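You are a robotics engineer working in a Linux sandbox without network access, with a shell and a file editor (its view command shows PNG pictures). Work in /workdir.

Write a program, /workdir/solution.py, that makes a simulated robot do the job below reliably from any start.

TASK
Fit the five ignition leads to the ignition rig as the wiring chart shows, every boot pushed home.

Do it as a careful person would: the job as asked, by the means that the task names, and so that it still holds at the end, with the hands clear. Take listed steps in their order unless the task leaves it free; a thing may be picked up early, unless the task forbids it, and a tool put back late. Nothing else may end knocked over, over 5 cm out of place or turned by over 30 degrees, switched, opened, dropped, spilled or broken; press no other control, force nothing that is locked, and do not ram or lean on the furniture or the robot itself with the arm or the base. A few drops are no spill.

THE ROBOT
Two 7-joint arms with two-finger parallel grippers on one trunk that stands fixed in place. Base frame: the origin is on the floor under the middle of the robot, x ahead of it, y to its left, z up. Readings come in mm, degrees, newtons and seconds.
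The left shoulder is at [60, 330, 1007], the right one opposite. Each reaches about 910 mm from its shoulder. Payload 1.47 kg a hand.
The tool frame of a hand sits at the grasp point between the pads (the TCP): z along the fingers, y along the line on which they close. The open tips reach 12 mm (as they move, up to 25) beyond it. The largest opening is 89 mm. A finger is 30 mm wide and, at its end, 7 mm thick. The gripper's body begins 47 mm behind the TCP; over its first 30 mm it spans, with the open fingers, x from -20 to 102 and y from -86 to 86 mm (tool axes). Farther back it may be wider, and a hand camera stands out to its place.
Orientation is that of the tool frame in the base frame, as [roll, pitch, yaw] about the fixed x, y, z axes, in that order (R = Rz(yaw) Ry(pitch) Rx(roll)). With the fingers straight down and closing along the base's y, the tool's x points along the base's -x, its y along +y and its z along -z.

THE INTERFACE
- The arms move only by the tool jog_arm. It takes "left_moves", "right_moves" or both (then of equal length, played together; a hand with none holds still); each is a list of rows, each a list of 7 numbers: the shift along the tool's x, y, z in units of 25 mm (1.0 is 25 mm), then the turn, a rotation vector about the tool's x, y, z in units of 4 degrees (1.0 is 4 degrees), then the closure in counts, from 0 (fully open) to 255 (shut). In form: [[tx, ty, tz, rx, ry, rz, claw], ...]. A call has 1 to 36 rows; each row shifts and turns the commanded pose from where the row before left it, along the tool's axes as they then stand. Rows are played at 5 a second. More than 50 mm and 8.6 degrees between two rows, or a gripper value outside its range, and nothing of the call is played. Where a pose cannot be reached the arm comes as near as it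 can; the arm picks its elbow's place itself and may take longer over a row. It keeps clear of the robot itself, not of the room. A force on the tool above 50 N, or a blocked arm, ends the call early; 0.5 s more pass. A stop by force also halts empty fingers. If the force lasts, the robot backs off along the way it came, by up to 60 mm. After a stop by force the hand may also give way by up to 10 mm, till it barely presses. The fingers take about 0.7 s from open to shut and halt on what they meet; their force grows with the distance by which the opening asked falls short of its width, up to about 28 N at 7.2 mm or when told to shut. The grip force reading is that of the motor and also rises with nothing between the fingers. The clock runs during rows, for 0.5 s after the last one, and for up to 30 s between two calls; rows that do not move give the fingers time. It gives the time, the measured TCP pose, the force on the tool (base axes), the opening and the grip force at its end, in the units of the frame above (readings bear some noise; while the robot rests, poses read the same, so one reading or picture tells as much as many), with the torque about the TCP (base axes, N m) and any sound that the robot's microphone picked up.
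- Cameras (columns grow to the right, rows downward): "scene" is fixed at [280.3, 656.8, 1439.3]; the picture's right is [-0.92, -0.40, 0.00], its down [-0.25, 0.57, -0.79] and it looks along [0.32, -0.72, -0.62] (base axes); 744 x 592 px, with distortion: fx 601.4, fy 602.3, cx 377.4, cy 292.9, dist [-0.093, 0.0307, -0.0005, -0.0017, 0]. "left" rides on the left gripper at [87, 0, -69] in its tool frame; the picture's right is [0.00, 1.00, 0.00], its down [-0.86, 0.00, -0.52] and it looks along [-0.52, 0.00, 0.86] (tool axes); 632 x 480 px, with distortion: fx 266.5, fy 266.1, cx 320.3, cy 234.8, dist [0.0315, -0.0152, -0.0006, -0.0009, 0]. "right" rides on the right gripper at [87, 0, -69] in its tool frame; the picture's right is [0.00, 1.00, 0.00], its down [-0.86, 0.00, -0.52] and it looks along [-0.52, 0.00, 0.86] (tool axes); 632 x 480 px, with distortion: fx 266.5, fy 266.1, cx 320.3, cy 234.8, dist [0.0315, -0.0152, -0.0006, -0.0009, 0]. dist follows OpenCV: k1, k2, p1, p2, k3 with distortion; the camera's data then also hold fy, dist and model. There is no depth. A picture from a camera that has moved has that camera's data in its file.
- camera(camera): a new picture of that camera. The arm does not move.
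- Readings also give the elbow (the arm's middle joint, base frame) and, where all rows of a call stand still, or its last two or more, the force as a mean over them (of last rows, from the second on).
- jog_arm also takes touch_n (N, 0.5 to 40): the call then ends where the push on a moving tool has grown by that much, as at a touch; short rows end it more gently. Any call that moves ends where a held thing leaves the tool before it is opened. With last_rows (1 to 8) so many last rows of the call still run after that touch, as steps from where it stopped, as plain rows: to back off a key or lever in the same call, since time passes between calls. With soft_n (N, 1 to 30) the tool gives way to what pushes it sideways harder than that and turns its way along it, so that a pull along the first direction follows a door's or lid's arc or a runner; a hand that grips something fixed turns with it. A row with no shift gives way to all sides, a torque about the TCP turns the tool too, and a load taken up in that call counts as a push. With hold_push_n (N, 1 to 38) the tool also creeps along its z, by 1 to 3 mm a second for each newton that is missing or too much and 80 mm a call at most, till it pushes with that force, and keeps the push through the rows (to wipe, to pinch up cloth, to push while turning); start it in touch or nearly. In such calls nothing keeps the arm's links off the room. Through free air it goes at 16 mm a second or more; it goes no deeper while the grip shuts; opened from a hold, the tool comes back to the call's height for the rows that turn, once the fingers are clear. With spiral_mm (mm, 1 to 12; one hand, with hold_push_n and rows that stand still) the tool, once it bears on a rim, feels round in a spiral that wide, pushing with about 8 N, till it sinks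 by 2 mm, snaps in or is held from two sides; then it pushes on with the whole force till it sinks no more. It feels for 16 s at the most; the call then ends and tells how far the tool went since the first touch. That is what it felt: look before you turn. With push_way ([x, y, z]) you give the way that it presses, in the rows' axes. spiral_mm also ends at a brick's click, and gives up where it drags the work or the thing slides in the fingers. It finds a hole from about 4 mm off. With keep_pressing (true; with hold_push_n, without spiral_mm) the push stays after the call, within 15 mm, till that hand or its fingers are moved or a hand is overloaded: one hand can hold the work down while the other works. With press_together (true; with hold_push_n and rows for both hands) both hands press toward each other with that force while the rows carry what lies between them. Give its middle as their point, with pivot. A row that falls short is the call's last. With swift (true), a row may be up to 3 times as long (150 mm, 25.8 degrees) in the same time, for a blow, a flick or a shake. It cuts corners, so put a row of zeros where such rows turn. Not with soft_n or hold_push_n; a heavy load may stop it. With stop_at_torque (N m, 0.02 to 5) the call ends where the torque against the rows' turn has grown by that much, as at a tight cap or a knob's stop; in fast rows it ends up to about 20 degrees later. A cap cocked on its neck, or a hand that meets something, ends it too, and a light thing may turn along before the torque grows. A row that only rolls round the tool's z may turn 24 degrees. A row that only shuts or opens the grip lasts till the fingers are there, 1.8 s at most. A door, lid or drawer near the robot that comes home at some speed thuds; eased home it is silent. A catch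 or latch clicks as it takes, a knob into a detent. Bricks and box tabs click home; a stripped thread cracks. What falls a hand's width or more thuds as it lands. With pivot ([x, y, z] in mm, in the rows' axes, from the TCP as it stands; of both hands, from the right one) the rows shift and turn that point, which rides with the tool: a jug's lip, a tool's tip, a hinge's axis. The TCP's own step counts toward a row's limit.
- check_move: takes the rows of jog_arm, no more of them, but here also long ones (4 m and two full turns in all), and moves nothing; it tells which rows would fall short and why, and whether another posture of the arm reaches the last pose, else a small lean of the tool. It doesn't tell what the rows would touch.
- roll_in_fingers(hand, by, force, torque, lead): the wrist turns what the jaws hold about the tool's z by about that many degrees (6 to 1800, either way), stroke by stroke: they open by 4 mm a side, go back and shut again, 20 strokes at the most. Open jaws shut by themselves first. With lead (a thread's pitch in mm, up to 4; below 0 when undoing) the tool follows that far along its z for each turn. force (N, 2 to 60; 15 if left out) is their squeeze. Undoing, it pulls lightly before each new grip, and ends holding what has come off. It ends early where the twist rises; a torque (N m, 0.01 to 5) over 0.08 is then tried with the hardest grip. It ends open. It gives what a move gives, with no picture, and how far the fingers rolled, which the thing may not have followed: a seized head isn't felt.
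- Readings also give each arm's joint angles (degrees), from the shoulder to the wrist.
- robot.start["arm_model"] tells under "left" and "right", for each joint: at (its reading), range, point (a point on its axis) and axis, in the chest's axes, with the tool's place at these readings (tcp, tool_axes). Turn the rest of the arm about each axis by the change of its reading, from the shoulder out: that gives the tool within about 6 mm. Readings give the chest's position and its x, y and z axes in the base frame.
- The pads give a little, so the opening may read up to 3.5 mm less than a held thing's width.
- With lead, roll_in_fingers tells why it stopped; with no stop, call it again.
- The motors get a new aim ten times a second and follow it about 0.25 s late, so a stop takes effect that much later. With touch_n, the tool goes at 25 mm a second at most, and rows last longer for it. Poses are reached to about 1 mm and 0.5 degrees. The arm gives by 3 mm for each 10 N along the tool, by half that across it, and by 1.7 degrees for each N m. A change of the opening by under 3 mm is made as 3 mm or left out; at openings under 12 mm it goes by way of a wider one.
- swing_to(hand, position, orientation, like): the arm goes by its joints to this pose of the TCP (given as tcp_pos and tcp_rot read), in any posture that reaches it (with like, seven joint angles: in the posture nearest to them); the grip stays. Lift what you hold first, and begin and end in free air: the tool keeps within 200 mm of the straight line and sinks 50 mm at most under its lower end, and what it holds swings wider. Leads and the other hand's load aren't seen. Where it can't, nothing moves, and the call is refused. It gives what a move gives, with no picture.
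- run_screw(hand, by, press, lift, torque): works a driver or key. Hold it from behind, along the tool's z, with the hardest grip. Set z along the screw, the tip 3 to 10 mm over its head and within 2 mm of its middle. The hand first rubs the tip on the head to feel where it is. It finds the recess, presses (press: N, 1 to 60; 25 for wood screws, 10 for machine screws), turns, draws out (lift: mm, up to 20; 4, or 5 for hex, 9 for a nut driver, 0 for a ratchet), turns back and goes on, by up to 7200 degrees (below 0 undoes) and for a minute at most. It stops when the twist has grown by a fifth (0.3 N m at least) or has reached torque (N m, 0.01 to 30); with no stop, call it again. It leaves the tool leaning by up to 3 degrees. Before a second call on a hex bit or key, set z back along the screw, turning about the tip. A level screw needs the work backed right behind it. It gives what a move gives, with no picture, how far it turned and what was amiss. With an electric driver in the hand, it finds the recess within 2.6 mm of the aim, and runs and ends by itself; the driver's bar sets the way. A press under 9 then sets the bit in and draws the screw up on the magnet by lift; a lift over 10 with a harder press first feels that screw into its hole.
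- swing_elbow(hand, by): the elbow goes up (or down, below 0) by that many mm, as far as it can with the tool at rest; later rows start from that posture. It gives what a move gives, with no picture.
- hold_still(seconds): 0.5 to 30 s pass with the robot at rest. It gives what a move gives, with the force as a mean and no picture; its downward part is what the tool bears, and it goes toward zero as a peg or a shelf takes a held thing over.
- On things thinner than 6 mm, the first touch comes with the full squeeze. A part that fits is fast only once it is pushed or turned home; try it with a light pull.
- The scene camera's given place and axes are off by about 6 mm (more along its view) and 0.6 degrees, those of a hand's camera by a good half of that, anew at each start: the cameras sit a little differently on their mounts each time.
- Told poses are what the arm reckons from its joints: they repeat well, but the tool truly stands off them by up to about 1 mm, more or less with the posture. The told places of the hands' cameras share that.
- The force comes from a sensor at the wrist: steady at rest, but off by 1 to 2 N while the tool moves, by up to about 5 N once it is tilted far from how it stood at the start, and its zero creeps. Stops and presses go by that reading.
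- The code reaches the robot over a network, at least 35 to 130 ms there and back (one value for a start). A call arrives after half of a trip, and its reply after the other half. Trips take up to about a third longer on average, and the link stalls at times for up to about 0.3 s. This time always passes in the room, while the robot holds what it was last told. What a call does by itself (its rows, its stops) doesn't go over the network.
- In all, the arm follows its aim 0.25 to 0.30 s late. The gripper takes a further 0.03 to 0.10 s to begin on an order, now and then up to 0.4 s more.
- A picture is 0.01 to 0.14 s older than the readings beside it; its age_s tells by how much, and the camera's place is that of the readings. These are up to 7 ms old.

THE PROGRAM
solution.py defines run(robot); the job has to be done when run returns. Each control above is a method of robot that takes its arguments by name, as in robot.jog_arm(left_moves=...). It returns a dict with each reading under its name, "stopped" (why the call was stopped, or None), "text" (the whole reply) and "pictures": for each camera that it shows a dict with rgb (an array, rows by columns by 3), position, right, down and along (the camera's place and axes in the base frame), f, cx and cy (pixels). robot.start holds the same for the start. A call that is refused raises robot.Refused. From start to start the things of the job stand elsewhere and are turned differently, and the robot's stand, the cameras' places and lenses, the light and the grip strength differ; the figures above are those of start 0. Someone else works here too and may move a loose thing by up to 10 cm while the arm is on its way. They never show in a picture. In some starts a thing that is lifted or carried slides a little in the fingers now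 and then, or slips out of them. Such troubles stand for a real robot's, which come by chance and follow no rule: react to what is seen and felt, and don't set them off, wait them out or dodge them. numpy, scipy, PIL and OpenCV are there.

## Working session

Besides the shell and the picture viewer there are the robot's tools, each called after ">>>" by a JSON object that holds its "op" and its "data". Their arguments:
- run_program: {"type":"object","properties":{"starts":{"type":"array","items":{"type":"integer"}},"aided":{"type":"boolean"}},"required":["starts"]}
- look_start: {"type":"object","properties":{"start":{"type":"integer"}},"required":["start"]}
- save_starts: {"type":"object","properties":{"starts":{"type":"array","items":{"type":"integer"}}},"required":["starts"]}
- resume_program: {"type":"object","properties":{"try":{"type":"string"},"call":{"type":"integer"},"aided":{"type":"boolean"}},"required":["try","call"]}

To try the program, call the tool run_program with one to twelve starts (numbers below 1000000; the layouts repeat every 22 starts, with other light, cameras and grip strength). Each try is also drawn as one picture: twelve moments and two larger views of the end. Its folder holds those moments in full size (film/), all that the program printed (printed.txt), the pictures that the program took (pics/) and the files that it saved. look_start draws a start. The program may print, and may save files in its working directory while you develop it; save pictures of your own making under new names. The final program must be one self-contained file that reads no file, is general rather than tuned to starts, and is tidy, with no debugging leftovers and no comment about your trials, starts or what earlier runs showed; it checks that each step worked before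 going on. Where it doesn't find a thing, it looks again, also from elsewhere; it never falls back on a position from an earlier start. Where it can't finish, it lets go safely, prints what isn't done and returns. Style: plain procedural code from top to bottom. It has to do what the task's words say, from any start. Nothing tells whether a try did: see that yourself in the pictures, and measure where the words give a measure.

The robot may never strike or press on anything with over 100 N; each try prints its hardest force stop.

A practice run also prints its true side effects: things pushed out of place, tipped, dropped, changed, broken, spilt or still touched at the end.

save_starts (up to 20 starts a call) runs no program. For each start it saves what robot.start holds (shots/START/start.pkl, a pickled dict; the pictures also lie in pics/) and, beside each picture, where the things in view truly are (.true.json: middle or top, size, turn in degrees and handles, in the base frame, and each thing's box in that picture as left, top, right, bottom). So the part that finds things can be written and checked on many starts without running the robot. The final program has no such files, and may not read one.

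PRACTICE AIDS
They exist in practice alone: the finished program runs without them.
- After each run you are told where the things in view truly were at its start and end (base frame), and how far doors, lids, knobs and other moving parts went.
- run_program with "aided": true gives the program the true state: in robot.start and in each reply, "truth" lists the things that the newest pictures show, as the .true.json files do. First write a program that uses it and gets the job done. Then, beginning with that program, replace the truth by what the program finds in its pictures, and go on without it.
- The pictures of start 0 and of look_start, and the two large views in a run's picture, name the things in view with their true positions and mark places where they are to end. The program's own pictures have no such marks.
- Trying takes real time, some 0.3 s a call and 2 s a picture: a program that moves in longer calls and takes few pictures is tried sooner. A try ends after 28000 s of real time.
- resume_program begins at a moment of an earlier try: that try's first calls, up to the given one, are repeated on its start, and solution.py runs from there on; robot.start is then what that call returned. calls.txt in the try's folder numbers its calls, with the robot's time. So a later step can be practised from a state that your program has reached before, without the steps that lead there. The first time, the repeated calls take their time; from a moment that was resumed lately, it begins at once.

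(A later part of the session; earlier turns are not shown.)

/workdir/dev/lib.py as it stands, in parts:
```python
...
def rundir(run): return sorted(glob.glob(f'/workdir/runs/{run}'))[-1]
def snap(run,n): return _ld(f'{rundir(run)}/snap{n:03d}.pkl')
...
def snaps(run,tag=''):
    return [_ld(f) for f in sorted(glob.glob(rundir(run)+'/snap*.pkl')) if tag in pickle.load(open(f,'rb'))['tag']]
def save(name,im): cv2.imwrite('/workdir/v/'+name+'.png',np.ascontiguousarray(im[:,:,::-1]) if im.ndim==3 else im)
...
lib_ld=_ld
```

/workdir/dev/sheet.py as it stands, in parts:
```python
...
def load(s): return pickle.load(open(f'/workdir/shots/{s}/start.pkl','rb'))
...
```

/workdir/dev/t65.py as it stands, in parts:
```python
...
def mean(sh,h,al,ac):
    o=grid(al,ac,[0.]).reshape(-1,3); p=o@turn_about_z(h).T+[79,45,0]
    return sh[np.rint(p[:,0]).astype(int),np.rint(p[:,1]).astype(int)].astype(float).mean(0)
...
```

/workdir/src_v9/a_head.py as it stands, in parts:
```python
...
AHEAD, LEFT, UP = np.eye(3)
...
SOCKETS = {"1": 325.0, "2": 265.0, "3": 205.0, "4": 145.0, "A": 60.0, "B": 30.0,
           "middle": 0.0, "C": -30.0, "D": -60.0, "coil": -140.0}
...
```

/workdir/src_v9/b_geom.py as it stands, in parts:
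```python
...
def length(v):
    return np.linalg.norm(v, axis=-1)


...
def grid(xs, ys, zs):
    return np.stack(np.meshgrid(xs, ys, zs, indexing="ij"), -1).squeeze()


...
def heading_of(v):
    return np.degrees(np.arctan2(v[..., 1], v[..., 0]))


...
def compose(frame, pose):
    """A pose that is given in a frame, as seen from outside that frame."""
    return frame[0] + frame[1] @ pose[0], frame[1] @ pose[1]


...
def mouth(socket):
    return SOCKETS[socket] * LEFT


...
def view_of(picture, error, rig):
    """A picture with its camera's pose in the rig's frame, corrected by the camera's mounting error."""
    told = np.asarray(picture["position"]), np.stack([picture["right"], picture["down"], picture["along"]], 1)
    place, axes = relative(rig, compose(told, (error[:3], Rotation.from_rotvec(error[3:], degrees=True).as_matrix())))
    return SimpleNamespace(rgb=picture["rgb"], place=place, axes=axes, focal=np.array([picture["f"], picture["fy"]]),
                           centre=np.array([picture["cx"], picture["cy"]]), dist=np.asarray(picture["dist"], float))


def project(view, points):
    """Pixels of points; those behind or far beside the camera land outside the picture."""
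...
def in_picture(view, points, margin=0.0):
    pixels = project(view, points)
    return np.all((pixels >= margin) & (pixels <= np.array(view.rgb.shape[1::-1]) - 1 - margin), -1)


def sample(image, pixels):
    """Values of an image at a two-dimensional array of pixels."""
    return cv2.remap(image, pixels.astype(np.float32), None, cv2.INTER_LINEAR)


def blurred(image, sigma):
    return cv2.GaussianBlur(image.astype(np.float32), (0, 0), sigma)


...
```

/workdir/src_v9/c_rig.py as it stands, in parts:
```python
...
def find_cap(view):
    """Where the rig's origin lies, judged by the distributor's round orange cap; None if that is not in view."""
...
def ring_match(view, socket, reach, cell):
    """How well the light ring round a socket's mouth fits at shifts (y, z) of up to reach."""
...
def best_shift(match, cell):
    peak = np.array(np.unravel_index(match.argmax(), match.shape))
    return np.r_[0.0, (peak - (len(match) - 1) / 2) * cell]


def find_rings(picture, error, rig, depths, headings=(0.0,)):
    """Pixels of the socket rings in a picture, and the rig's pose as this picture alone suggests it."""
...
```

```bash
cd /workdir && ls && ls runs | tail -30 && cat runs/042_start170/log.txt | head -60; cat runs/042_start170/printed.txt; wc -l src/*
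```

```text
__pycache__
build.sh
dev
old
pics
runs
shots
solution.py
src
src_v1
src_v2
src_v2b
src_v3
src_v4
src_v5
src_v6
src_v7
src_v8
src_v9
start0
v
035_start181
036_start150
037_start150
038_start150
039_start145
040_start145
041_start154
041_start155
041_start156
041_start157
041_start158
041_start161
041_start165
041_start167
041_start172
041_start182
041_start189
041_start194
042_start162
042_start163
042_start166
042_start168
042_start169
042_start170
042_start171
042_start173
042_start174
042_start175
042_start186
042_start203
  #1 2.7 swing L [-123.8  440.6  230.1] [ 8.2 -8.1  0.1] F [-0.6 -0.1  0.1] w 88.8 J [ -53    4   49  102   -3   83 -175]  
  #2 5.0 swing R [-123.7 -240.9  230.3] [-8.2 -7.9  0. ] F [ 0.3 -0.1 -0.1] w 88.8 J [   7    2   -4  103    2   83 -170]  
  #3 7.4 find_rig R [-121.5   -4.5  232.6] [-0.1 19.7  0. ] F [0.  0.  0.6] w 88.8 J [  20   -3   13  115  -13   52 -140]  
  #4 pic 1 right ['find_rig', 'run']
  #5 9.8 find_rig R [-36.3 -30.5  91.1] [ 0.1 21.9  0. ] F [0.1 0.2 0.7] w 88.8 J [  17   17    8  116  -24   29 -137]  
  #6 pic 2 right ['find_rig', 'run']
guess [21. -1.  0.] [671.  -64.2 791.4] ['4', 'C']
  #7 13.0 find_rig R [ -79.7 -184.9  232.6] [ 0.2 20.4 -0.2] F [0.  0.2 0.7] w 88.8 J [   6   -9    4  123   -4   46 -168]  
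  #8 pic 3 right ['find_rig', 'run']
  #9 15.7 find_rig R [-34.1 -36.6  91.5] [ 0.1 21.9  0.2] F [-0.1  0.   0.9] w 88.8 J [  15   17    9  116  -24   29 -137]  
  #10 pic 4 right ['find_rig', 'run']
guess [24. -7.  0.] [671.5 -64.2 790.8] ['4', 'C']
  #11 19.1 find_rig R [-79.4 144.8 231.7] [-0.1 19.8  0.1] F [0.  0.1 0.8] w 88.8 J [  30   23   17   82  -23   63 -126]  
  #12 pic 5 right ['find_rig', 'run']
  #13 21.7 find_rig R [-33.3 -22.7  91.8] [ 0.1 22.2  0. ] F [-0.1  0.1  0.8] w 88.8 J [  18   18    8  114  -24   30 -136]  
  #14 pic 6 right ['find_rig', 'run']
guess [24.  8.  0.] [671.5 -64.2 790.8] ['4', 'B', 'C']
  #15 24.9 find_rig R [  0.  -35.2 232.2] [-0.1 20.1  0.1] F [0.1 0.4 0.8] w 88.8 J [  14   15   12   94  -14   53 -149]  
  #16 pic 7 right ['find_rig', 'run']
  #17 27.3 find_rig R [-30.7 -34.   91.4] [-0.2 21.6 -0.2] F [ 0.1 -0.1  0.7] w 88.8 J [  15   18   10  114  -24   30 -137]  
  #18 pic 8 right ['find_rig', 'run']
guess [27. -4.  0.] [672.  -63.6 790.2] ['4', 'B', 'C']
  #19 30.6 find_rig R [-201.1  -35.7  231.1] [ 0.3 20.5 -0.1] F [0.1 0.2 0.7] w 88.8 J [  20  -20   15  132   -8   50 -142]  
  #20 pic 9 right ['find_rig', 'run']
  #21 33.2 find_rig R [-39.6 -30.9  90.6] [-0.1 21.8 -0.1] F [ 0.  -0.1  0.6] w 88.8 J [  15   17   10  116  -25   30 -136]  
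  #22 pic 10 right ['find_rig', 'run']
guess [18. -1.  0.] [673.  -63.6 790.2] ['4', 'A', 'C']
  #23 35.4 withdraw L [-124.1  440.2  190.5] [ 7.7 -7.8 -0.1] F [-0.1  0.   0.3] w 88.8 J [ -52    5   48  108   -3   76 -176]  
  #24 36.4 swing L [-124.2  440.3  190.5] [ 7.7 -7.8 -0.1] F [ 0.1 -0.2  0.4] w 88.8 J [ -52    5   48  108   -3   76 -176]  
  #25 38.7 withdraw R [-124.8 -240.6  191. ] [-8.  -7.6  0.3] F [-0.4  0.1 -0.2] w 88.8 J [  -4    2    6  109    1   76 -170]  
Giving up: the ignition rig was not found.
Not done: no boot is surely home in 1, 2, 3, 4, A, B, middle, C, D, coil.
   81 src/a_head.py
  125 src/b_geom.py
   91 src/c_rig.py
   36 src/d_chart.py
  240 src/e_leads.py
  123 src/f_move.py
   67 src/g_setup.py
  258 src/h_plan.py
  349 src/i_hands.py
  227 src/j_run.py
   71 src/z_dev.py
 1668 total
```

```bash
cd /workdir && cat src/a_head.py src/b_geom.py src/c_rig.py src/g_setup.py
```

```text
"""Fit the five ignition leads to the ignition rig as its wiring chart shows.

Lengths are in mm and angles in degrees. A pose is a pair (place, axes). Unless said otherwise, all is in the
rig's frame: its origin is the mouth of the distributor's middle tower, x points into the rig, y left and z up.
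"""
import contextlib
import itertools
from collections import Counter
from types import SimpleNamespace

import cv2
import numpy as np
from scipy.optimize import least_squares, linear_sum_assignment, minimize
from scipy.spatial.transform import Rotation

AHEAD, LEFT, UP = np.eye(3)

# The robot.
HANDS = ("left", "right")
SIDE = {"left": 1.0, "right": -1.0}
OTHER = {"left": "right", "right": "left"}
CAMERA_MOUNT = np.array([87.0, 0.0, -69.0])
CAMERA_AXIS = np.array([-0.518, 0.0, 0.855])
FULL_OPENING = 88.8
FINGER_LENGTH, RIB_START = 25.0, 11.0
SHOULDER = np.array([60.0, 330.0, 1007.0])
EASY_JOINTS = [0.0, 15.0, 0.0, 100.0, 0.0, 80.0, -165.0]
WRIST_BEHIND, WRIST_OFFSET, WRIST_REACH = 247.0, 76.0, 649.0

# The middle of the region in which the rig is looked for, in the base frame.
SEARCH_MIDDLE = np.array([640.0, -65.0, 798.0])

# The rig: where the sockets lie along its front, and how far the bench is below them.
SOCKETS = {"1": 325.0, "2": 265.0, "3": 205.0, "4": 145.0, "A": 60.0, "B": 30.0,
           "middle": 0.0, "C": -30.0, "D": -60.0, "coil": -140.0}
RED_SOCKETS = set("1234ABCD")
CAP_CENTRE = np.array([54.0, 0.0, 20.0])
BENCH = -59.2
CHART_CENTRE, CHART_LEAN = np.array([260.0, 100.0, 75.0]), 22.0
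CARRY_HEIGHT = 45.0
FRONT_EDGE = -290.0
OPEN_BENCH = np.array([-160.0, -250.0, BENCH])

# Boxes round the rig's base plate and distributor, its cylinder head, and its coil.
RIG_BOXES = [([0, -180, -60], [140, 385, -52]), ([0, -72, -60], [140, 72, 28]),
             ([0, 115, -60], [140, 355, 26]), ([20, 115, -60], [140, 355, 54]),
             ([0, -151, -60], [15, -129, 11]), ([15, -161, -60], [23, -119, 21]), ([23, -167, -60], [140, -113, 28])]

# How far to the left of a socket's middle and above it a boot is aimed, in turn, until it goes in.
AIMS = [(0.0, 0.0), (0.0, 1.8), (0.0, -1.8), (1.6, 0.9), (-1.6, 0.9), (1.6, -0.9), (-1.6, -0.9),
        (0.0, 3.8), (0.0, -3.8)]

# The leads: the radii of a boot and its terminal, how much too high it is best aimed, and where its parts lie along it.
LONG = SimpleNamespace(radius=9.0, terminal=4.8, sag=0.8, tip=33.0, front=13.5, rear=-29.0, tail=-41.5, grip=-11.0)
SHORT = SimpleNamespace(radius=8.0, terminal=3.4, sag=0.0, tip=22.5, front=10.0, rear=-19.0, tail=-31.0, grip=-10.0)
CABLE = SimpleNamespace(radius=3.5, grip=0.0)
CABLE_LENGTH = {"red": 470.0, "blue": 279.0}
SPAN = {"red": 538.0, "blue": 337.0}
LANDINGS = {"red": (310.0, -85.0), "blue": (-115.0, -455.0)}

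# Colours, against the bench's grey: hue, its tolerance and the least saturation.
COLOURS = {"brown": (35.0, 17.0, 0.28), "brass": (85.0, 27.0, 0.3),
           "red": (3.0, 15.0, 0.5), "blue": (222.0, 25.0, 0.35)}
BROWN, BRASS, RED, BLUE = range(4)
CHANNEL, SHINE, GLOSS = {"red": RED, "blue": BLUE}, {"red": 4, "blue": 6}, {"red": 5, "blue": 7}

# The map of the bench has cells of 1 mm.
MAP_X, MAP_Y = np.arange(-310.0, 110.0), np.arange(-540.0, 600.0)
MAP_HEIGHT = BENCH + 7.0
PATH_STEP = 4.0

# When to give up: after so many steps in all, or so many setbacks in a row.
MOST_STEPS, MOST_SETBACKS = 50, 12


class Setback(Exception):
    """A step did not work, but another try may."""


class Stuck(Exception):
    """The job cannot be carried on."""


# ---------------------------------------------------------------- geometry

def length(v):
    return np.linalg.norm(v, axis=-1)


def unit(v):
    return v / np.maximum(length(v), 1e-9)[..., None]


def wrap(angle):
    return (angle + 180.0) % 360.0 - 180.0


def ramp(value, low, high):
    return np.clip((value - low) / (high - low), 0.0, 1.0)


def grid(xs, ys, zs):
    return np.stack(np.meshgrid(xs, ys, zs, indexing="ij"), -1).squeeze()


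def direction(heading, pitch=0.0):
    h, p = np.broadcast_arrays(np.radians(heading), np.radians(pitch))
    return np.stack([np.cos(h) * np.cos(p), np.sin(h) * np.cos(p), np.sin(p)], -1)


def heading_of(v):
    return np.degrees(np.arctan2(v[..., 1], v[..., 0]))


def turn_about_z(angle):
    return Rotation.from_euler("z", angle, degrees=True).as_matrix()


def tool_axes(heading, lean=0.0, roll=0.0):
    """Fingers down with the camera behind them, leaned forward and rolled to the right about the heading."""
    return Rotation.from_euler("ZXY", [heading, roll, -lean], degrees=True).as_matrix() @ np.diag([-1.0, 1.0, -1.0])


def tool_angles(hand, axes):
    """Heading, lean and roll of these axes, with the heading in the range that this hand's wrist can turn through."""
    heading, roll, lean = Rotation.from_matrix(axes @ np.diag([-1.0, 1.0, -1.0])).as_euler("ZXY", degrees=True)
    return np.array([160.0 * SIDE[hand] + wrap(heading - 160.0 * SIDE[hand]), -lean, roll])


def angle_between(axes, other):
    return float(np.degrees(Rotation.from_matrix(axes.T @ other).magnitude()))


def compose(frame, pose):
    """A pose that is given in a frame, as seen from outside that frame."""
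    return frame[0] + frame[1] @ pose[0], frame[1] @ pose[1]


def relative(frame, pose):
    """A pose as seen from a frame."""
    return frame[1].T @ (pose[0] - frame[0]), frame[1].T @ pose[1]


def shifted(pose, shift):
    return pose[0] + shift, pose[1]


def mouth(socket):
    return SOCKETS[socket] * LEFT


# ---------------------------------------------------------------- pictures

def view_of(picture, error, rig):
    """A picture with its camera's pose in the rig's frame, corrected by the camera's mounting error."""
    told = np.asarray(picture["position"]), np.stack([picture["right"], picture["down"], picture["along"]], 1)
    place, axes = relative(rig, compose(told, (error[:3], Rotation.from_rotvec(error[3:], degrees=True).as_matrix())))
    return SimpleNamespace(rgb=picture["rgb"], place=place, axes=axes, focal=np.array([picture["f"], picture["fy"]]),
                           centre=np.array([picture["cx"], picture["cy"]]), dist=np.asarray(picture["dist"], float))


def project(view, points):
    """Pixels of points; those behind or far beside the camera land outside the picture."""
    q = (points - view.place) @ view.axes
    depth = np.maximum(q[..., 2], 1.0)
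    x, y = np.clip(q[..., 0] / depth, -1.6, 1.6), np.clip(q[..., 1] / depth, -1.3, 1.3)
    k1, k2, p1, p2, _ = view.dist
    r2 = x * x + y * y
    gain = 1 + k1 * r2 + k2 * r2 * r2
    u = x * gain + 2 * p1 * x * y + p2 * (r2 + 2 * x * x)
    v = y * gain + p1 * (r2 + 2 * y * y) + 2 * p2 * x * y
    return np.stack([u, v], -1) * view.focal + view.centre


def in_picture(view, points, margin=0.0):
    pixels = project(view, points)
    return np.all((pixels >= margin) & (pixels <= np.array(view.rgb.shape[1::-1]) - 1 - margin), -1)


def sample(image, pixels):
    """Values of an image at a two-dimensional array of pixels."""
    return cv2.remap(image, pixels.astype(np.float32), None, cv2.INTER_LINEAR)


def blurred(image, sigma):
    return cv2.GaussianBlur(image.astype(np.float32), (0, 0), sigma)


def bench_colour(view):
    """The colour of the bench's grey top in this picture."""
    points = grid(np.arange(-270.0, 0.0, 4.0), np.arange(-460.0, 520.0, 4.0), [BENCH])
    colours = sample(view.rgb, project(view, points)).reshape(-1, 3).astype(np.float32)
    colours = colours[colours.min(1) > np.maximum(40.0, 0.7 * colours.max(1))]
    return np.median(colours, 0) if len(colours) > 30 else np.full(3, 160.0, np.float32)


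def colour_shares(rgb, grey):
    """How far each pixel shows each of the COLOURS, and the shine and whitish gloss on a cable, from 0 to 1."""
    red, green, blue = np.moveaxis(np.log(blurred(rgb, 0.6) / grey + 0.03), -1, 0)
    hue, saturation = np.degrees(np.arctan2(green - blue, red - green)), np.hypot(green - blue, red - green)
    shares = [ramp(tolerance - np.abs(wrap(hue - middle)), -4.0, 4.0) * ramp(saturation, least - 0.15, least + 0.15)
              for middle, tolerance, least in COLOURS.values()]
    for own, cable in ((1.0 * rgb[..., 0], shares[RED]), (1.0 * rgb[..., 2], shares[BLUE])):
        for lit in (own * ramp(cable, 0.3, 0.8), (own + rgb[..., 1]) * ramp(blurred(cable, 0.8), 0.75, 0.95)):
            shares.append(ramp(lit / np.maximum(cv2.dilate(lit, np.ones((9, 9))), 40.0), 0.7, 0.97))
    return np.dstack(shares).astype(np.float32)


# ---------------------------------------------------------------- seeing the rig

def find_cap(view):
    """Where the rig's origin lies, judged by the distributor's round orange cap; None if that is not in view."""
    points = grid(np.arange(-240.0, 260.0, 3.0), np.arange(-340.0, 360.0, 3.0), [CAP_CENTRE[2]])
    red, green, blue = np.moveaxis(sample(view.rgb, project(view, points)) / bench_colour(view), -1, 0)
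    orange = (red > 1.3 * green) & (red < 3.3 * green) & (red > 0.55) & (green < 1.9 * blue)
    x, y = np.mgrid[-63:64:3, -63:64:3]
    cap, around = np.hypot(x, y) < 38, (np.hypot(x, y) > 48) & (np.hypot(x, y) < 63) & (x > -10)
    score = cv2.filter2D(orange.astype(np.float32), -1, (cap / cap.sum() - around / around.sum()).astype(np.float32))
    return points[np.unravel_index(score.argmax(), score.shape)] - CAP_CENTRE if score.max() > 0.5 else None


def ring_match(view, socket, reach, cell):
    """How well the light ring round a socket's mouth fits at shifts (y, z) of up to reach."""
    inner, outer = (6.1, 7.4) if socket.isdigit() else (4.0, 5.2)
    half, shifts = int((outer + 2.5) / cell), int(reach / cell)
    radius = np.hypot(*np.mgrid[-half:half + 1, -half:half + 1]) * cell
    disc = (radius < outer + 2.5).astype(np.float32)
    pattern = blurred(np.select([radius < inner, radius < outer], [0.1, 1.0], 0.3), 0.45 / cell)
    pattern = disc * (pattern - np.average(pattern, weights=disc))
    span = np.arange(-half - shifts, half + shifts + 1) * cell
    patch = sample(view.rgb, project(view, grid([0.0], SOCKETS[socket] + span, span)))
    grey = np.sqrt(patch[..., 1:].astype(np.float32).mean(-1) + 5.0)
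    product, total, squares = (cv2.matchTemplate(image, kernel, cv2.TM_CCORR) for image, kernel in
                               ((grey, pattern / np.linalg.norm(pattern)), (grey, disc), (grey * grey, disc)))
    return product / np.sqrt(np.maximum(squares - total * total / disc.sum(), 0.02 * disc.sum()))


def best_shift(match, cell):
    peak = np.array(np.unravel_index(match.argmax(), match.shape))
    return np.r_[0.0, (peak - (len(match) - 1) / 2) * cell]


def find_rings(picture, error, rig, depths, headings=(0.0,)):
    """Pixels of the socket rings in a picture, and the rig's pose as this picture alone suggests it."""
    sockets = [s for s in SOCKETS if in_picture(view_of(picture, error, rig), mouth(s), 25)]
    if not sockets:
        return {}, rig
    best, best_rig = -1.0, rig
    for depth, heading in itertools.product(depths, headings):
        trial = compose(rig, (depth * AHEAD, turn_about_z(heading)))
        view = view_of(picture, error, trial)
        total = sum(np.maximum(cv2.dilate(ring_match(view, s, 22.0, 0.6), np.ones((3, 3))), 0) ** 3 for s in sockets)
        if total.max() > best:
            best, best_rig = total.max(), compose(trial, (best_shift(total, 0.6), np.eye(3)))
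    view, rings = view_of(picture, error, best_rig), {}
    for socket in sockets:
        match = ring_match(view, socket, 3.0, 0.2)
        if match.max() > 0.72 and np.abs(best_shift(match, 0.2)).max() < 2.9:
            rings[socket] = project(view, mouth(socket) + best_shift(match, 0.2))
    return rings, best_rig


def adjust(job, sightings):
    """Fit the rig's pose and the cameras' mounting errors to the rings seen. Gives the usual miss in pixels."""
    spread = np.tile([4.0, 4.0, 6.0, 0.4, 0.4, 0.4], 2)

    def misses(x):
        rows = []
        for hand, picture, rings in sightings:
            view = view_of(picture, x[4:10] if hand == "left" else x[10:], (x[:3], turn_about_z(x[3])))
            rows += [project(view, mouth(s)) - pixel for s, pixel in rings.items()]
        return np.r_[np.ravel(rows) / 0.5, x[4:] / spread]

    start = np.r_[job.rig[0], heading_of(job.rig[1] @ AHEAD), job.camera_error["left"], job.camera_error["right"]]
    fit = least_squares(misses, start, loss="soft_l1", f_scale=1.5)
    job.rig = fit.x[:3], turn_about_z(fit.x[3])
    job.camera_error = {"left": fit.x[4:10], "right": fit.x[10:]}
    return 0.5 * float(np.median(np.abs(fit.fun[:-12])))


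def kind_for(socket):
    return LONG if socket.isdigit() else SHORT


def standing_out(views, socket):
    """How far the boot in a socket stands out beyond home, judged by where its cable begins; None if there is none."""
    kind, view = kind_for(socket), min(views, key=lambda view: length(view.place - mouth(socket)))
    outs = np.arange(-8.0, 20.0, 0.25)
    top = mouth(socket) + CABLE.radius * unit((view.place - mouth(socket)) * [0.0, 1.0, 1.0])
    line = project(view, top + grid(kind.tail - kind.front - outs, [-1.5, 0.0, 1.5], [0.0]))
    colours, shares = sample(view.rgb, line).mean(1), sample(view.shares, line).mean(1)
    change = length(colours - colours[:12].mean(0))
    edge = np.argmax(change > 0.5 * change.max())
    back = mouth(socket) + grid(np.arange(-28.0, -15.0), np.arange(-6.0, 7.0), [4.0])
    body = sample(view.shares, project(view, back))
    cable = shares[edge:edge + 30, RED if socket in RED_SOCKETS else BLUE]
    return outs[edge] if body[..., BROWN].mean() + shares[:12, BROWN].mean() + cable.mean() > 1.3 else None


# ---------------------------------------------------------------- getting to know the place

def find_rig(job):
    """Find the distributor from above and make sure of it by the rings of its towers."""
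    for hand in HANDS:
        swing(job, hand, shifted(resting_pose(hand), 40.0 * UP))
    for x, y in ((-120.0, -5.0), (-80.0, -185.0), (-80.0, 145.0), (0.0, -35.0), (-200.0, -35.0)):
        try_move(job, {"right": (np.array([x, y, 232.0]), tool_axes(0.0, 20.0))}, rest=1)
        origin = find_cap(look(job, "right"))
        if origin is None:
            continue
        try_move(job, {"right": pose_looking_at(origin + mouth("C"), tool_axes(0.0, 22.0), 205.0)}, rest=2)
        picture = take_picture(job, "right")
        rings, rig = find_rings(picture, job.camera_error["right"], compose(job.rig, (origin, np.eye(3))),
                                np.arange(-20.0, 21.0, 2.5), np.arange(-9.0, 10.0, 3.0))
        log('guess', origin, rig[0], list(rings))  #DEV
        if len(rings) >= 4:
            job.rig = rig
            return [("right", picture, rings)]
    raise Stuck("the ignition rig was not found")


def calibrate(job, sightings):
    """Look at the sockets from several sides with each hand; this places the rig and the cameras exactly."""
    for hand, along in (("right", -30.0), ("left", 235.0)):
        side, good = SIDE[hand], 0
        for heading, lean, roll, distance in ((0, 12, 25, 195), (0, 38, 0, 150), (25, 25, 0, 165), (0, 12, -22, 200),
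                                              (0, 8, 0, 185), (12, 30, 15, 180), (0, 25, -12, 180), (0, 20, 0, 175)):
            axes = tool_axes(side * heading, lean, side * roll)
            try_move(job, {hand: pose_looking_at(along * LEFT, axes, distance)}, rest=2)
            picture = take_picture(job, hand)
            rings, _ = find_rings(picture, job.camera_error[hand], job.rig, np.arange(-12.0, 13.0, 2.0))
            if len(rings) >= 3:
                sightings.append((hand, picture, rings))
                good += 1
                miss = adjust(job, sightings)
                log(hand, list(rings), round(miss, 2), job.rig[0].round(1), job.camera_error[hand].round(2))  #DEV
                if good >= 5 and miss < 0.6:
                    break
        withdraw(job, hand)
        if good < 3:
            raise Stuck(f"the {hand} hand's camera does not see the rig's sockets")


def read_chart(job):
    """The pairs (tower, cylinder) that the red leads are to join."""
    for x, y, z, lean in ((40, 110, 200, 45), (10, 20, 200, 50), (10, 160, 220, 45),
                          (-40, 80, 180, 55), (60, 60, 230, 35)):
        try_move(job, {"right": (np.array([x, y, z], float), tool_axes(0.0, lean))}, rest=1)
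        wiring = wiring_in(look(job, "right"))
        if wiring:
            return wiring
    raise Stuck("the wiring chart could not be read")


def survey(job):
    """Pictures of the whole bench, taken with both hands; after a setback, from somewhat different places."""
    views, (ahead, left) = [], ((0.0, 0.0), (0.0, 0.0), (25.0, -40.0), (-20.0, 35.0))[job.setbacks % 4]
    for hand in HANDS:
        withdraw(job, hand)
    for hand in HANDS:
        for y in (110.0, 330.0):
            try_move(job, {hand: pose_over(hand, ahead - 200.0, left + 100.0 + y * SIDE[hand])}, rest=1)
            views.append(look(job, hand))
    return views
```

```bash
cd /workdir/dev && cat pics.py lib.py && python3 pics.py 042_start170 1 2 6 10; ls ../runs/042_start170 ../runs/042_start170/pics | head -50
```

```text
from lib import *
run=sys.argv[1]; ims=[]
for n in sys.argv[2:]:
    im=snap(run,int(n))['view'].rgb.copy(); cv2.putText(im,n,(5,18),0,0.6,(0,255,0),2); ims.append(im)
save('m1',tile(ims,2 if len(ims)<=4 else 3))
import sys,glob,pickle,os,time
sys.path.insert(0,'/workdir/dev')
import numpy as np,cv2
np.set_printoptions(precision=2,suppress=True,linewidth=170)
for _f in sorted(glob.glob('/workdir/src/[a-y]_*.py')):
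    exec(compile(open(_f).read(),_f,'exec'),globals())
def trace(*a,**k): pass
def log(*a): pass
def log_truth(*a,**k): pass
def rundir(run): return sorted(glob.glob(f'/workdir/runs/{run}'))[-1]
def snap(run,n): return _ld(f'{rundir(run)}/snap{n:03d}.pkl')
def _ld(f):
    r=pickle.load(open(f,'rb')); r['picture']['rgb']=cv2.imdecode(r['picture']['rgb'],1); r['file']=f
    if r['rig'] is None: r['rig']=(np.array([640.,-65,798]),0.)
    if np.ndim(r['rig'][1])==0: r['rig']=(r['rig'][0],turn_about_z(r['rig'][1]))
    v=r['view']=view_of(r['picture'],r['error'],r['rig']); v.shares=colour_shares(v.rgb,bench_colour(v))
    t=r.get('truth'); r['things']=(t['things'] if isinstance(t,dict) else t) or []
    for t in r['things']:
        if 'centre' in t: t['c']=relative(r['rig'],(np.array(t['centre'],float),np.eye(3)))[0]
    return r
def snaps(run,tag=''):
    return [_ld(f) for f in sorted(glob.glob(rundir(run)+'/snap*.pkl')) if tag in pickle.load(open(f,'rb'))['tag']]
def save(name,im): cv2.imwrite('/workdir/v/'+name+'.png',np.ascontiguousarray(im[:,:,::-1]) if im.ndim==3 else im)
def tile(ims,cols):
    W=max(i.shape[1] for i in ims);H=max(i.shape[0] for i in ims)
    ims=[np.pad(i if i.ndim==3 else np.dstack([i]*3),((0,H-i.shape[0]+2),(0,W-i.shape[1]+2),(0,0))) for i in ims]
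    while len(ims)%cols: ims.append(ims[0]*0)
    return np.vstack([np.hstack(ims[i:i+cols]) for i in range(0,len(ims),cols)])
def layout_dir(L):
    return [d for d in sorted(glob.glob(f'/workdir/runs/*_start{44+L}')) if os.path.basename(d)[:3] in ('009','010','011')][0].split('/')[-1]
def truth_boots(ss):
    return list({tuple(t['centre']):t for s in ss for t in s['things'] if 'boot' in t['name']}.values())
def rgb_map(views):
    P=grid(MAP_X,MAP_Y,[MAP_HEIGHT]); best=np.full(P.shape[:2],1e9); im=np.zeros(P.shape,np.uint8)
    for v in views:
        d=np.where(in_picture(v,P,2),length(P-v.place),2e9); m=d<best; best[m]=d[m]
        im[m]=np.clip(sample(v.rgb,project(v,P))[m]/bench_colour(v)*170,0,255)
    return im
def px(p): return (int(round(p[1]-MAP_Y[0])),int(round(p[0]-MAP_X[0])))
PAL=[(0,255,0),(255,255,0),(0,255,255),(255,0,255),(255,255,255),(0,0,0),(255,140,0),(120,0,255),(0,120,0),(0,0,120)]
def draw_leads(im,leads):
    for l,c in zip(leads,PAL*2):
        cv2.polylines(im,[np.array([px(p) for p in l.path])],False,c,2)
        for b in l.ends.values(): cv2.line(im,px(tail_of(b)),px(point_on(b,b.kind.tip)),c,3); cv2.circle(im,px(b.centre),5 if b.kind==LONG else 3,c,-1)
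    return im
def upright(im,text='',sc=1.0):
    im=cv2.resize(np.ascontiguousarray(im[::-1,::-1]),None,fx=sc,fy=sc,interpolation=cv2.INTER_AREA if sc<1 else cv2.INTER_CUBIC)
    cv2.putText(im,text,(5,18),0,0.55,(0,255,0),2); return im
lib_ld=_ld
../runs/042_start170:
calls.txt
film
film.png
log.txt
pics
printed.txt
snap001.pkl
snap002.pkl
snap003.pkl
snap004.pkl
snap005.pkl
snap006.pkl
snap007.pkl
snap008.pkl
snap009.pkl
snap010.pkl
solution.py

../runs/042_start170/pics:
000_left.json
000_left.png
000_right.json
000_right.png
000_scene.json
000_scene.png
005_right.json
005_right.png
007_right.json
007_right.png
010_right.json
010_right.png
012_right.json
012_right.png
015_right.json
015_right.png
017_right.json
017_right.png
020_right.json
020_right.png
022_right.json
022_right.png
025_right.json
025_right.png
027_right.json
027_right.png
```

View /workdir/v/m1.png

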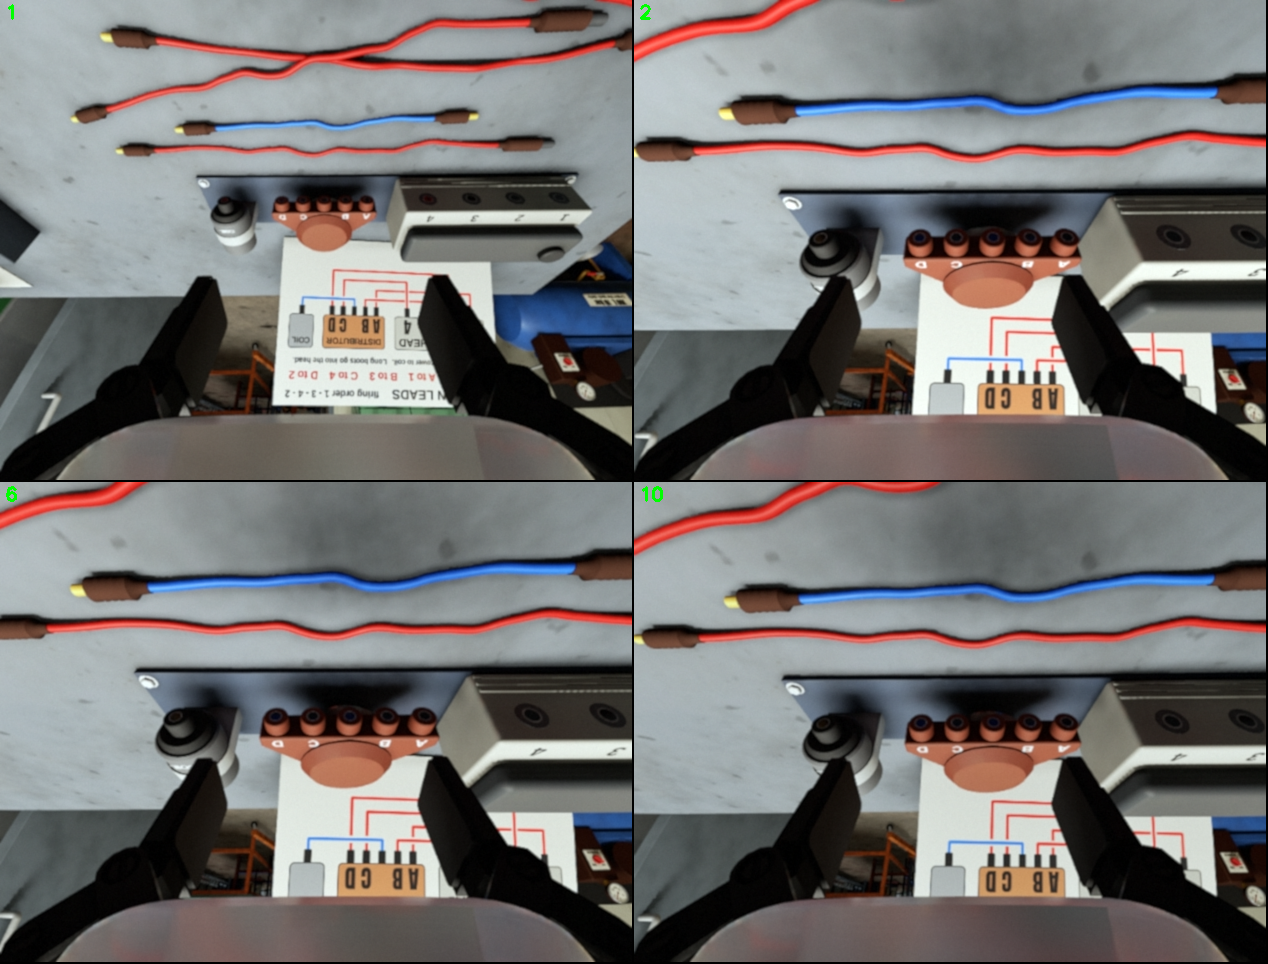

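```bash
cd /workdir/dev && cat > t70.py <<'E'
from lib import *
rows=[]
for run in sys.argv[1:]:
    ss=snaps(run,'find_rig')
    for s in ss[1::2][:3]:
        i=ss.index(s) if False else [k for k,x in enumerate(ss) if x is s][0]
        origin=find_cap(ss[i-1]['view'])
        rings,rig=find_rings(s['picture'],s['error'],compose(s['rig'],(origin,np.eye(3))),np.arange(-20.0, 21.0, 2.5), np.arange(-9.0, 10.0, 3.0))
        v=view_of(s['picture'],s['error'],rig)
        sc={k:round(float(ring_match(v,k,3.0,0.2).max()),2) for k in SOCKETS if in_picture(v,mouth(k),25)}
        print(run,rig[0].round(1),round(float(heading_of(rig[1]@AHEAD)),1),sc)
        span=np.arange(-12,12.01,0.15)
        rows.append(np.hstack([np.clip(sample(v.rgb,project(v,grid([0.],SOCKETS[k]+span,span))).transpose(1,0,2)[::-1,::-1]*2.0,0,255).astype(np.uint8) for k in ['4','A','B','middle','C','D','coil']]))
save('m1',np.vstack(rows))
E
python3 t70.py 042_start170 042_start169 042_start171 042_start173
```

```text
042_start170 [671.  -64.2 791.4] 0.0 {'4': 0.84, 'A': 0.71, 'B': 0.69, 'middle': 0.63, 'C': 0.79, 'D': 0.55, 'coil': 0.64}
042_start170 [671.5 -64.2 790.8] 0.0 {'4': 0.85, 'A': 0.68, 'B': 0.71, 'middle': 0.6, 'C': 0.79, 'D': 0.64, 'coil': 0.66}
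042_start170 [671.5 -64.2 790.8] 0.0 {'4': 0.85, 'A': 0.68, 'B': 0.75, 'middle': 0.57, 'C': 0.78, 'D': 0.54, 'coil': 0.57}
042_start169 [620.5 -61.8 793.8] 0.0 {'4': 0.92, 'A': 0.78, 'B': 0.88, 'middle': 0.94, 'C': 0.92, 'D': 0.83, 'coil': 0.92}
042_start171 [671.5 -69.  795.6] 0.0 {'4': 0.88, 'A': 0.88, 'B': 0.11, 'middle': 0.72, 'C': 0.87, 'D': 0.86, 'coil': 0.7}
042_start173 [ 719.5 -117.   795.6] 0.0 {'4': 0.87, 'A': 0.66, 'B': 0.76, 'middle': 0.82, 'C': 0.74, 'D': 0.83, 'coil': 0.8}
```

View /workdir/v/m1.png

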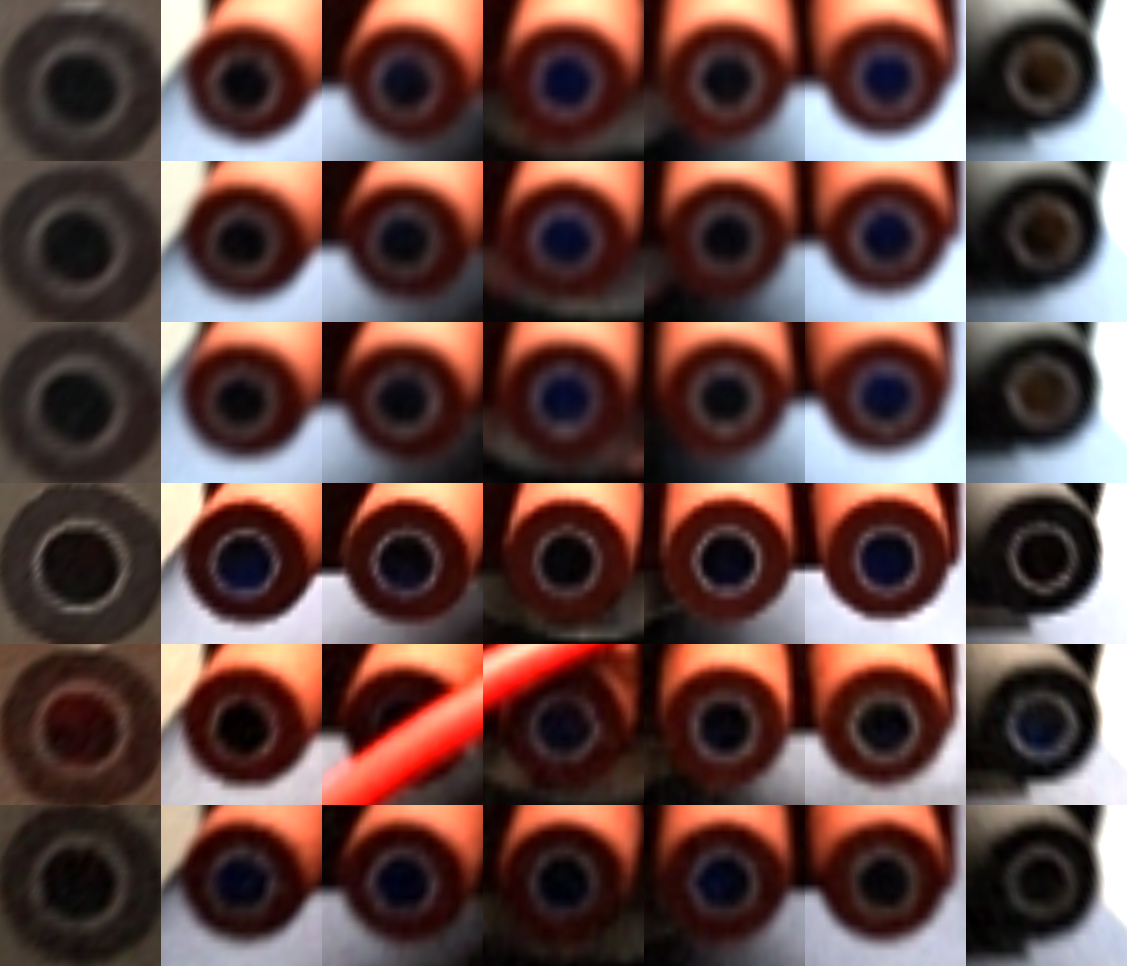

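```bash
cd /workdir/dev && nproc && cat > t71.py <<'E'
from lib import *
import multiprocessing as mp
runs={}
for d in sorted(glob.glob('/workdir/runs/*')):
    n=os.path.basename(d)
    fs=sorted(glob.glob(d+'/snap*.pkl'))
    if len(fs)>=10 and int(n[:3])>=9:
        t=pickle.load(open(fs[0],'rb'))['tag']
        if 'find_rig' in t: runs[n.split('start')[1]]=n
def get(run):
    out=[]
    fs=sorted(glob.glob(rundir(run)+'/snap*.pkl'))[:26]
    ss=[lib_ld(f) for f in fs]
    later=[s for s in ss if 'find_rig' not in s['tag'] and 'calibrate' not in s['tag']]
    for i,s in enumerate(ss):
        if 'calibrate' in s['tag'] or ('find_rig' in s['tag'] and i%2==1):
            h=s.get('hand')
            l=[x for x in later if x.get('hand')==h]
            if l: rig,err=l[0]['rig'],l[0]['error']
            elif '170' in run:
                origin=find_cap(ss[i-1]['view']); err=s['error']
                rig=find_rings(s['picture'],s['error'],compose(s['rig'],(origin,np.eye(3))),np.arange(-20.0, 21.0, 2.5))[1]
            else: continue
            out.append(dict(run=run,n=i+1,hand=h,first='find_rig' in s['tag'],picture=s['picture'],rig=rig,error=err,rig0=s['rig'],error0=s['error'],prev=ss[i-1]['picture'] if 'find_rig' in s['tag'] else None))
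    return out
print(snap('042_start169',3).keys())
with mp.Pool(4) as p: R=sum(p.map(get,list(runs.values())),[])
print(len(runs),len(R)); pickle.dump(R,open('/tmp/rings.pkl','wb'))
E
time python3 t71.py
```

```text
2
dict_keys(['cam', 'picture', 'truth', 'reading', 'error', 'rig', 'held', 'seated', 'tag', 'file', 'view', 'things'])
99 1112
real	1m18.347s
user	2m13.043s
sys	0m14.460s
```

```bash
cd /workdir/dev && sed -i "s/get('hand')/get('cam')/g; s/Pool(4)/Pool(2)/" t71.py && python3 t71.py && cat > t72.py <<'E'
from lib import *
R=pickle.load(open('/tmp/rings.pkl','rb'))
def rm(view, socket, reach, cell, chan, margin, sig, inside, outside):
    inner, outer = (6.1, 7.4) if socket.isdigit() else (4.0, 5.2)
    half, shifts = int((outer + margin) / cell), int(reach / cell)
    radius = np.hypot(*np.mgrid[-half:half + 1, -half:half + 1]) * cell
    disc = (radius < outer + margin).astype(np.float32)
    pattern = blurred(np.select([radius < inner, radius < outer], [inside, 1.0], outside), sig / cell)
    pattern = disc * (pattern - np.average(pattern, weights=disc))
    span = np.arange(-half - shifts, half + shifts + 1) * cell
    patch = sample(view.rgb, project(view, grid([0.0], SOCKETS[socket] + span, span))).astype(np.float32)
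    g={'gb':patch[...,1:].mean(-1),'g':patch[...,1],'min':patch.min(-1),'mingb':patch[...,1:].min(-1)}[chan]
    grey = np.sqrt(g + 5.0)
    product, total, squares = (cv2.matchTemplate(image, kernel, cv2.TM_CCORR) for image, kernel in
                               ((grey, pattern / np.linalg.norm(pattern)), (grey, disc), (grey * grey, disc)))
    return product / np.sqrt(np.maximum(squares - total * total / disc.sum(), 0.02 * disc.sum()))
for r in R: r['view']=view_of(r['picture'],r['error'],r['rig'])
if __name__=='__main__':
  for var in eval(sys.argv[1]):
    S=[];E=[];fourth=[];third=[];f170=[]
    for r in R:
        v=r['view']; sc=[]
        for k in SOCKETS:
            if in_picture(v,mouth(k),25):
                m=rm(v,k,3.0,0.2,*var); e=best_shift(m,0.2)
                sc.append(m.max() if length(e)<1.5 else 0); S.append(m.max()); E.append(e[1:])
        sc=sorted(sc,reverse=True)+[0]*4
        if r['first']:
            (f170 if '170' in r['run'] else fourth).append(sc[3])
        else: third.append(sc[2])
    S=np.array(S);E=np.array(E);L=length(E)
    print(var,'170',np.round(f170,2),'4th',np.percentile(fourth,[0,2,5,50]),'3rd',np.percentile(third,[1,5,20,50]))
    print('    ',[(t,int((S>t).sum()),int(((S>t)&(L>1.5)).sum()),round(float(np.sqrt(np.mean(L[(S>t)&(L<1.5)]**2))),2)) for t in (0.55,0.6,0.65,0.72)],E[S>0.72].mean(0))
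E
time python3 t72.py "[('gb',2.5,0.45,0.1,0.3),('g',2.5,0.45,0.1,0.3),('min',2.5,0.45,0.1,0.3),('mingb',2.5,0.45,0.1,0.3),('min',2.0,0.45,0.1,0.3),('min',2.0,0.6,0.1,0.2),('min',2.5,0.6,0.1,0.2),('mingb',2.0,0.6,0.1,0.2)]"
```

```text
dict_keys(['cam', 'picture', 'truth', 'reading', 'error', 'rig', 'held', 'seated', 'tag', 'file', 'view', 'things'])
99 1107
('gb', 2.5, 0.45, 0.1, 0.3) 170 [0.69 0.68 0.68 0.69 0.65] 4th [0.66 0.67 0.71 0.87] 3rd [0.66 0.76 0.83 0.88]
     [(0.55, 5756, 14, 0.31), (0.6, 5647, 11, 0.31), (0.65, 5441, 8, 0.3), (0.72, 5082, 4, 0.28)] [-0.01 -0.  ]
('g', 2.5, 0.45, 0.1, 0.3) 170 [0.8  0.79 0.77 0.81 0.78] 4th [0.75 0.77 0.78 0.89] 3rd [0.75 0.8  0.85 0.89]
     [(0.55, 5843, 17, 0.31), (0.6, 5765, 14, 0.31), (0.65, 5644, 8, 0.3), (0.72, 5401, 5, 0.29)] [-0.01 -0.  ]
('min', 2.5, 0.45, 0.1, 0.3) 170 [0.72 0.74 0.73 0.74 0.74] 4th [0.68 0.72 0.73 0.87] 3rd [0.72 0.78 0.84 0.88]
     [(0.55, 5834, 15, 0.31), (0.6, 5753, 14, 0.31), (0.65, 5610, 10, 0.3), (0.72, 5302, 6, 0.29)] [-0.01 -0.01]
('mingb', 2.5, 0.45, 0.1, 0.3) 170 [0.72 0.73 0.72 0.74 0.72] 4th [0.68 0.71 0.72 0.87] 3rd [0.72 0.78 0.84 0.88]
     [(0.55, 5826, 16, 0.31), (0.6, 5742, 14, 0.31), (0.65, 5601, 10, 0.3), (0.72, 5285, 6, 0.29)] [-0.01 -0.01]
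('min', 2.0, 0.45, 0.1, 0.3) 170 [0.79 0.8  0.78 0.8  0.8 ] 4th [0.75 0.77 0.78 0.89] 3rd [0.76 0.8  0.85 0.89]
     [(0.55, 5934, 15, 0.31), (0.6, 5861, 14, 0.31), (0.65, 5753, 12, 0.3), (0.72, 5557, 9, 0.29)] [-0.01 -0.02]
('min', 2.0, 0.6, 0.1, 0.2) 170 [0.85 0.86 0.86 0.85 0.86] 4th [0.81 0.84 0.84 0.93] 3rd [0.8  0.84 0.88 0.9 ]
     [(0.55, 6062, 20, 0.32), (0.6, 5989, 19, 0.32), (0.65, 5903, 15, 0.31), (0.72, 5752, 11, 0.3)] [-0.01 -0.  ]
('min', 2.5, 0.6, 0.1, 0.2) 170 [0.81 0.81 0.84 0.83 0.8 ] 4th [0.76 0.79 0.8  0.91] 3rd [0.79 0.83 0.87 0.89]
     [(0.55, 6018, 20, 0.33), (0.6, 5915, 18, 0.33), (0.65, 5793, 15, 0.32), (0.72, 5608, 11, 0.31)] [-0.01  0.02]
('mingb', 2.0, 0.6, 0.1, 0.2) 170 [0.85 0.86 0.85 0.86 0.85] 4th [0.81 0.84 0.84 0.93] 3rd [0.8  0.84 0.88 0.9 ]
     [(0.55, 6048, 20, 0.32), (0.6, 5980, 19, 0.31), (0.65, 5897, 16, 0.31), (0.72, 5746, 12, 0.3)] [-0.02 -0.01]
real	4m31.728s
user	4m13.925s
sys	0m13.729s
```

```bash
cd /workdir/dev && (python3 t72.py "[('g',2.0,0.6,0.1,0.2),('g',2.0,0.6,0.1,0.3)]" & python3 t72.py "[('g',2.0,0.7,0.1,0.2),('g',1.6,0.6,0.1,0.2)]"; wait)
```

```text
('g', 2.0, 0.7, 0.1, 0.2) 170 [0.9  0.91 0.89 0.89 0.89] 4th [0.85 0.87 0.88 0.93] 3rd [0.8  0.85 0.89 0.91]
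     [(0.55, 6084, 20, 0.32), (0.6, 5997, 18, 0.32), (0.65, 5914, 16, 0.31), (0.72, 5763, 10, 0.3)] [-0.02  0.  ]
('g', 1.6, 0.6, 0.1, 0.2) 170 [0.9  0.91 0.9  0.9  0.89] 4th [0.86 0.87 0.88 0.94] 3rd [0.81 0.84 0.89 0.91]
     [(0.55, 6080, 20, 0.32), (0.6, 6021, 18, 0.31), (0.65, 5940, 16, 0.31), (0.72, 5807, 11, 0.3)] [-0.02 -0.  ]
('g', 2.0, 0.6, 0.1, 0.2) 170 [0.88 0.89 0.87 0.87 0.87] 4th [0.83 0.86 0.86 0.93] 3rd [0.8  0.84 0.88 0.91]
     [(0.55, 6086, 19, 0.32), (0.6, 5991, 18, 0.31), (0.65, 5899, 15, 0.31), (0.72, 5752, 10, 0.3)] [-0.02  0.  ]
('g', 2.0, 0.6, 0.1, 0.3) 170 [0.87 0.87 0.85 0.87 0.87] 4th [0.81 0.83 0.85 0.92] 3rd [0.79 0.83 0.87 0.91]
     [(0.55, 5942, 15, 0.31), (0.6, 5863, 14, 0.31), (0.65, 5779, 11, 0.3), (0.72, 5580, 7, 0.29)] [-0.02 -0.01]
```

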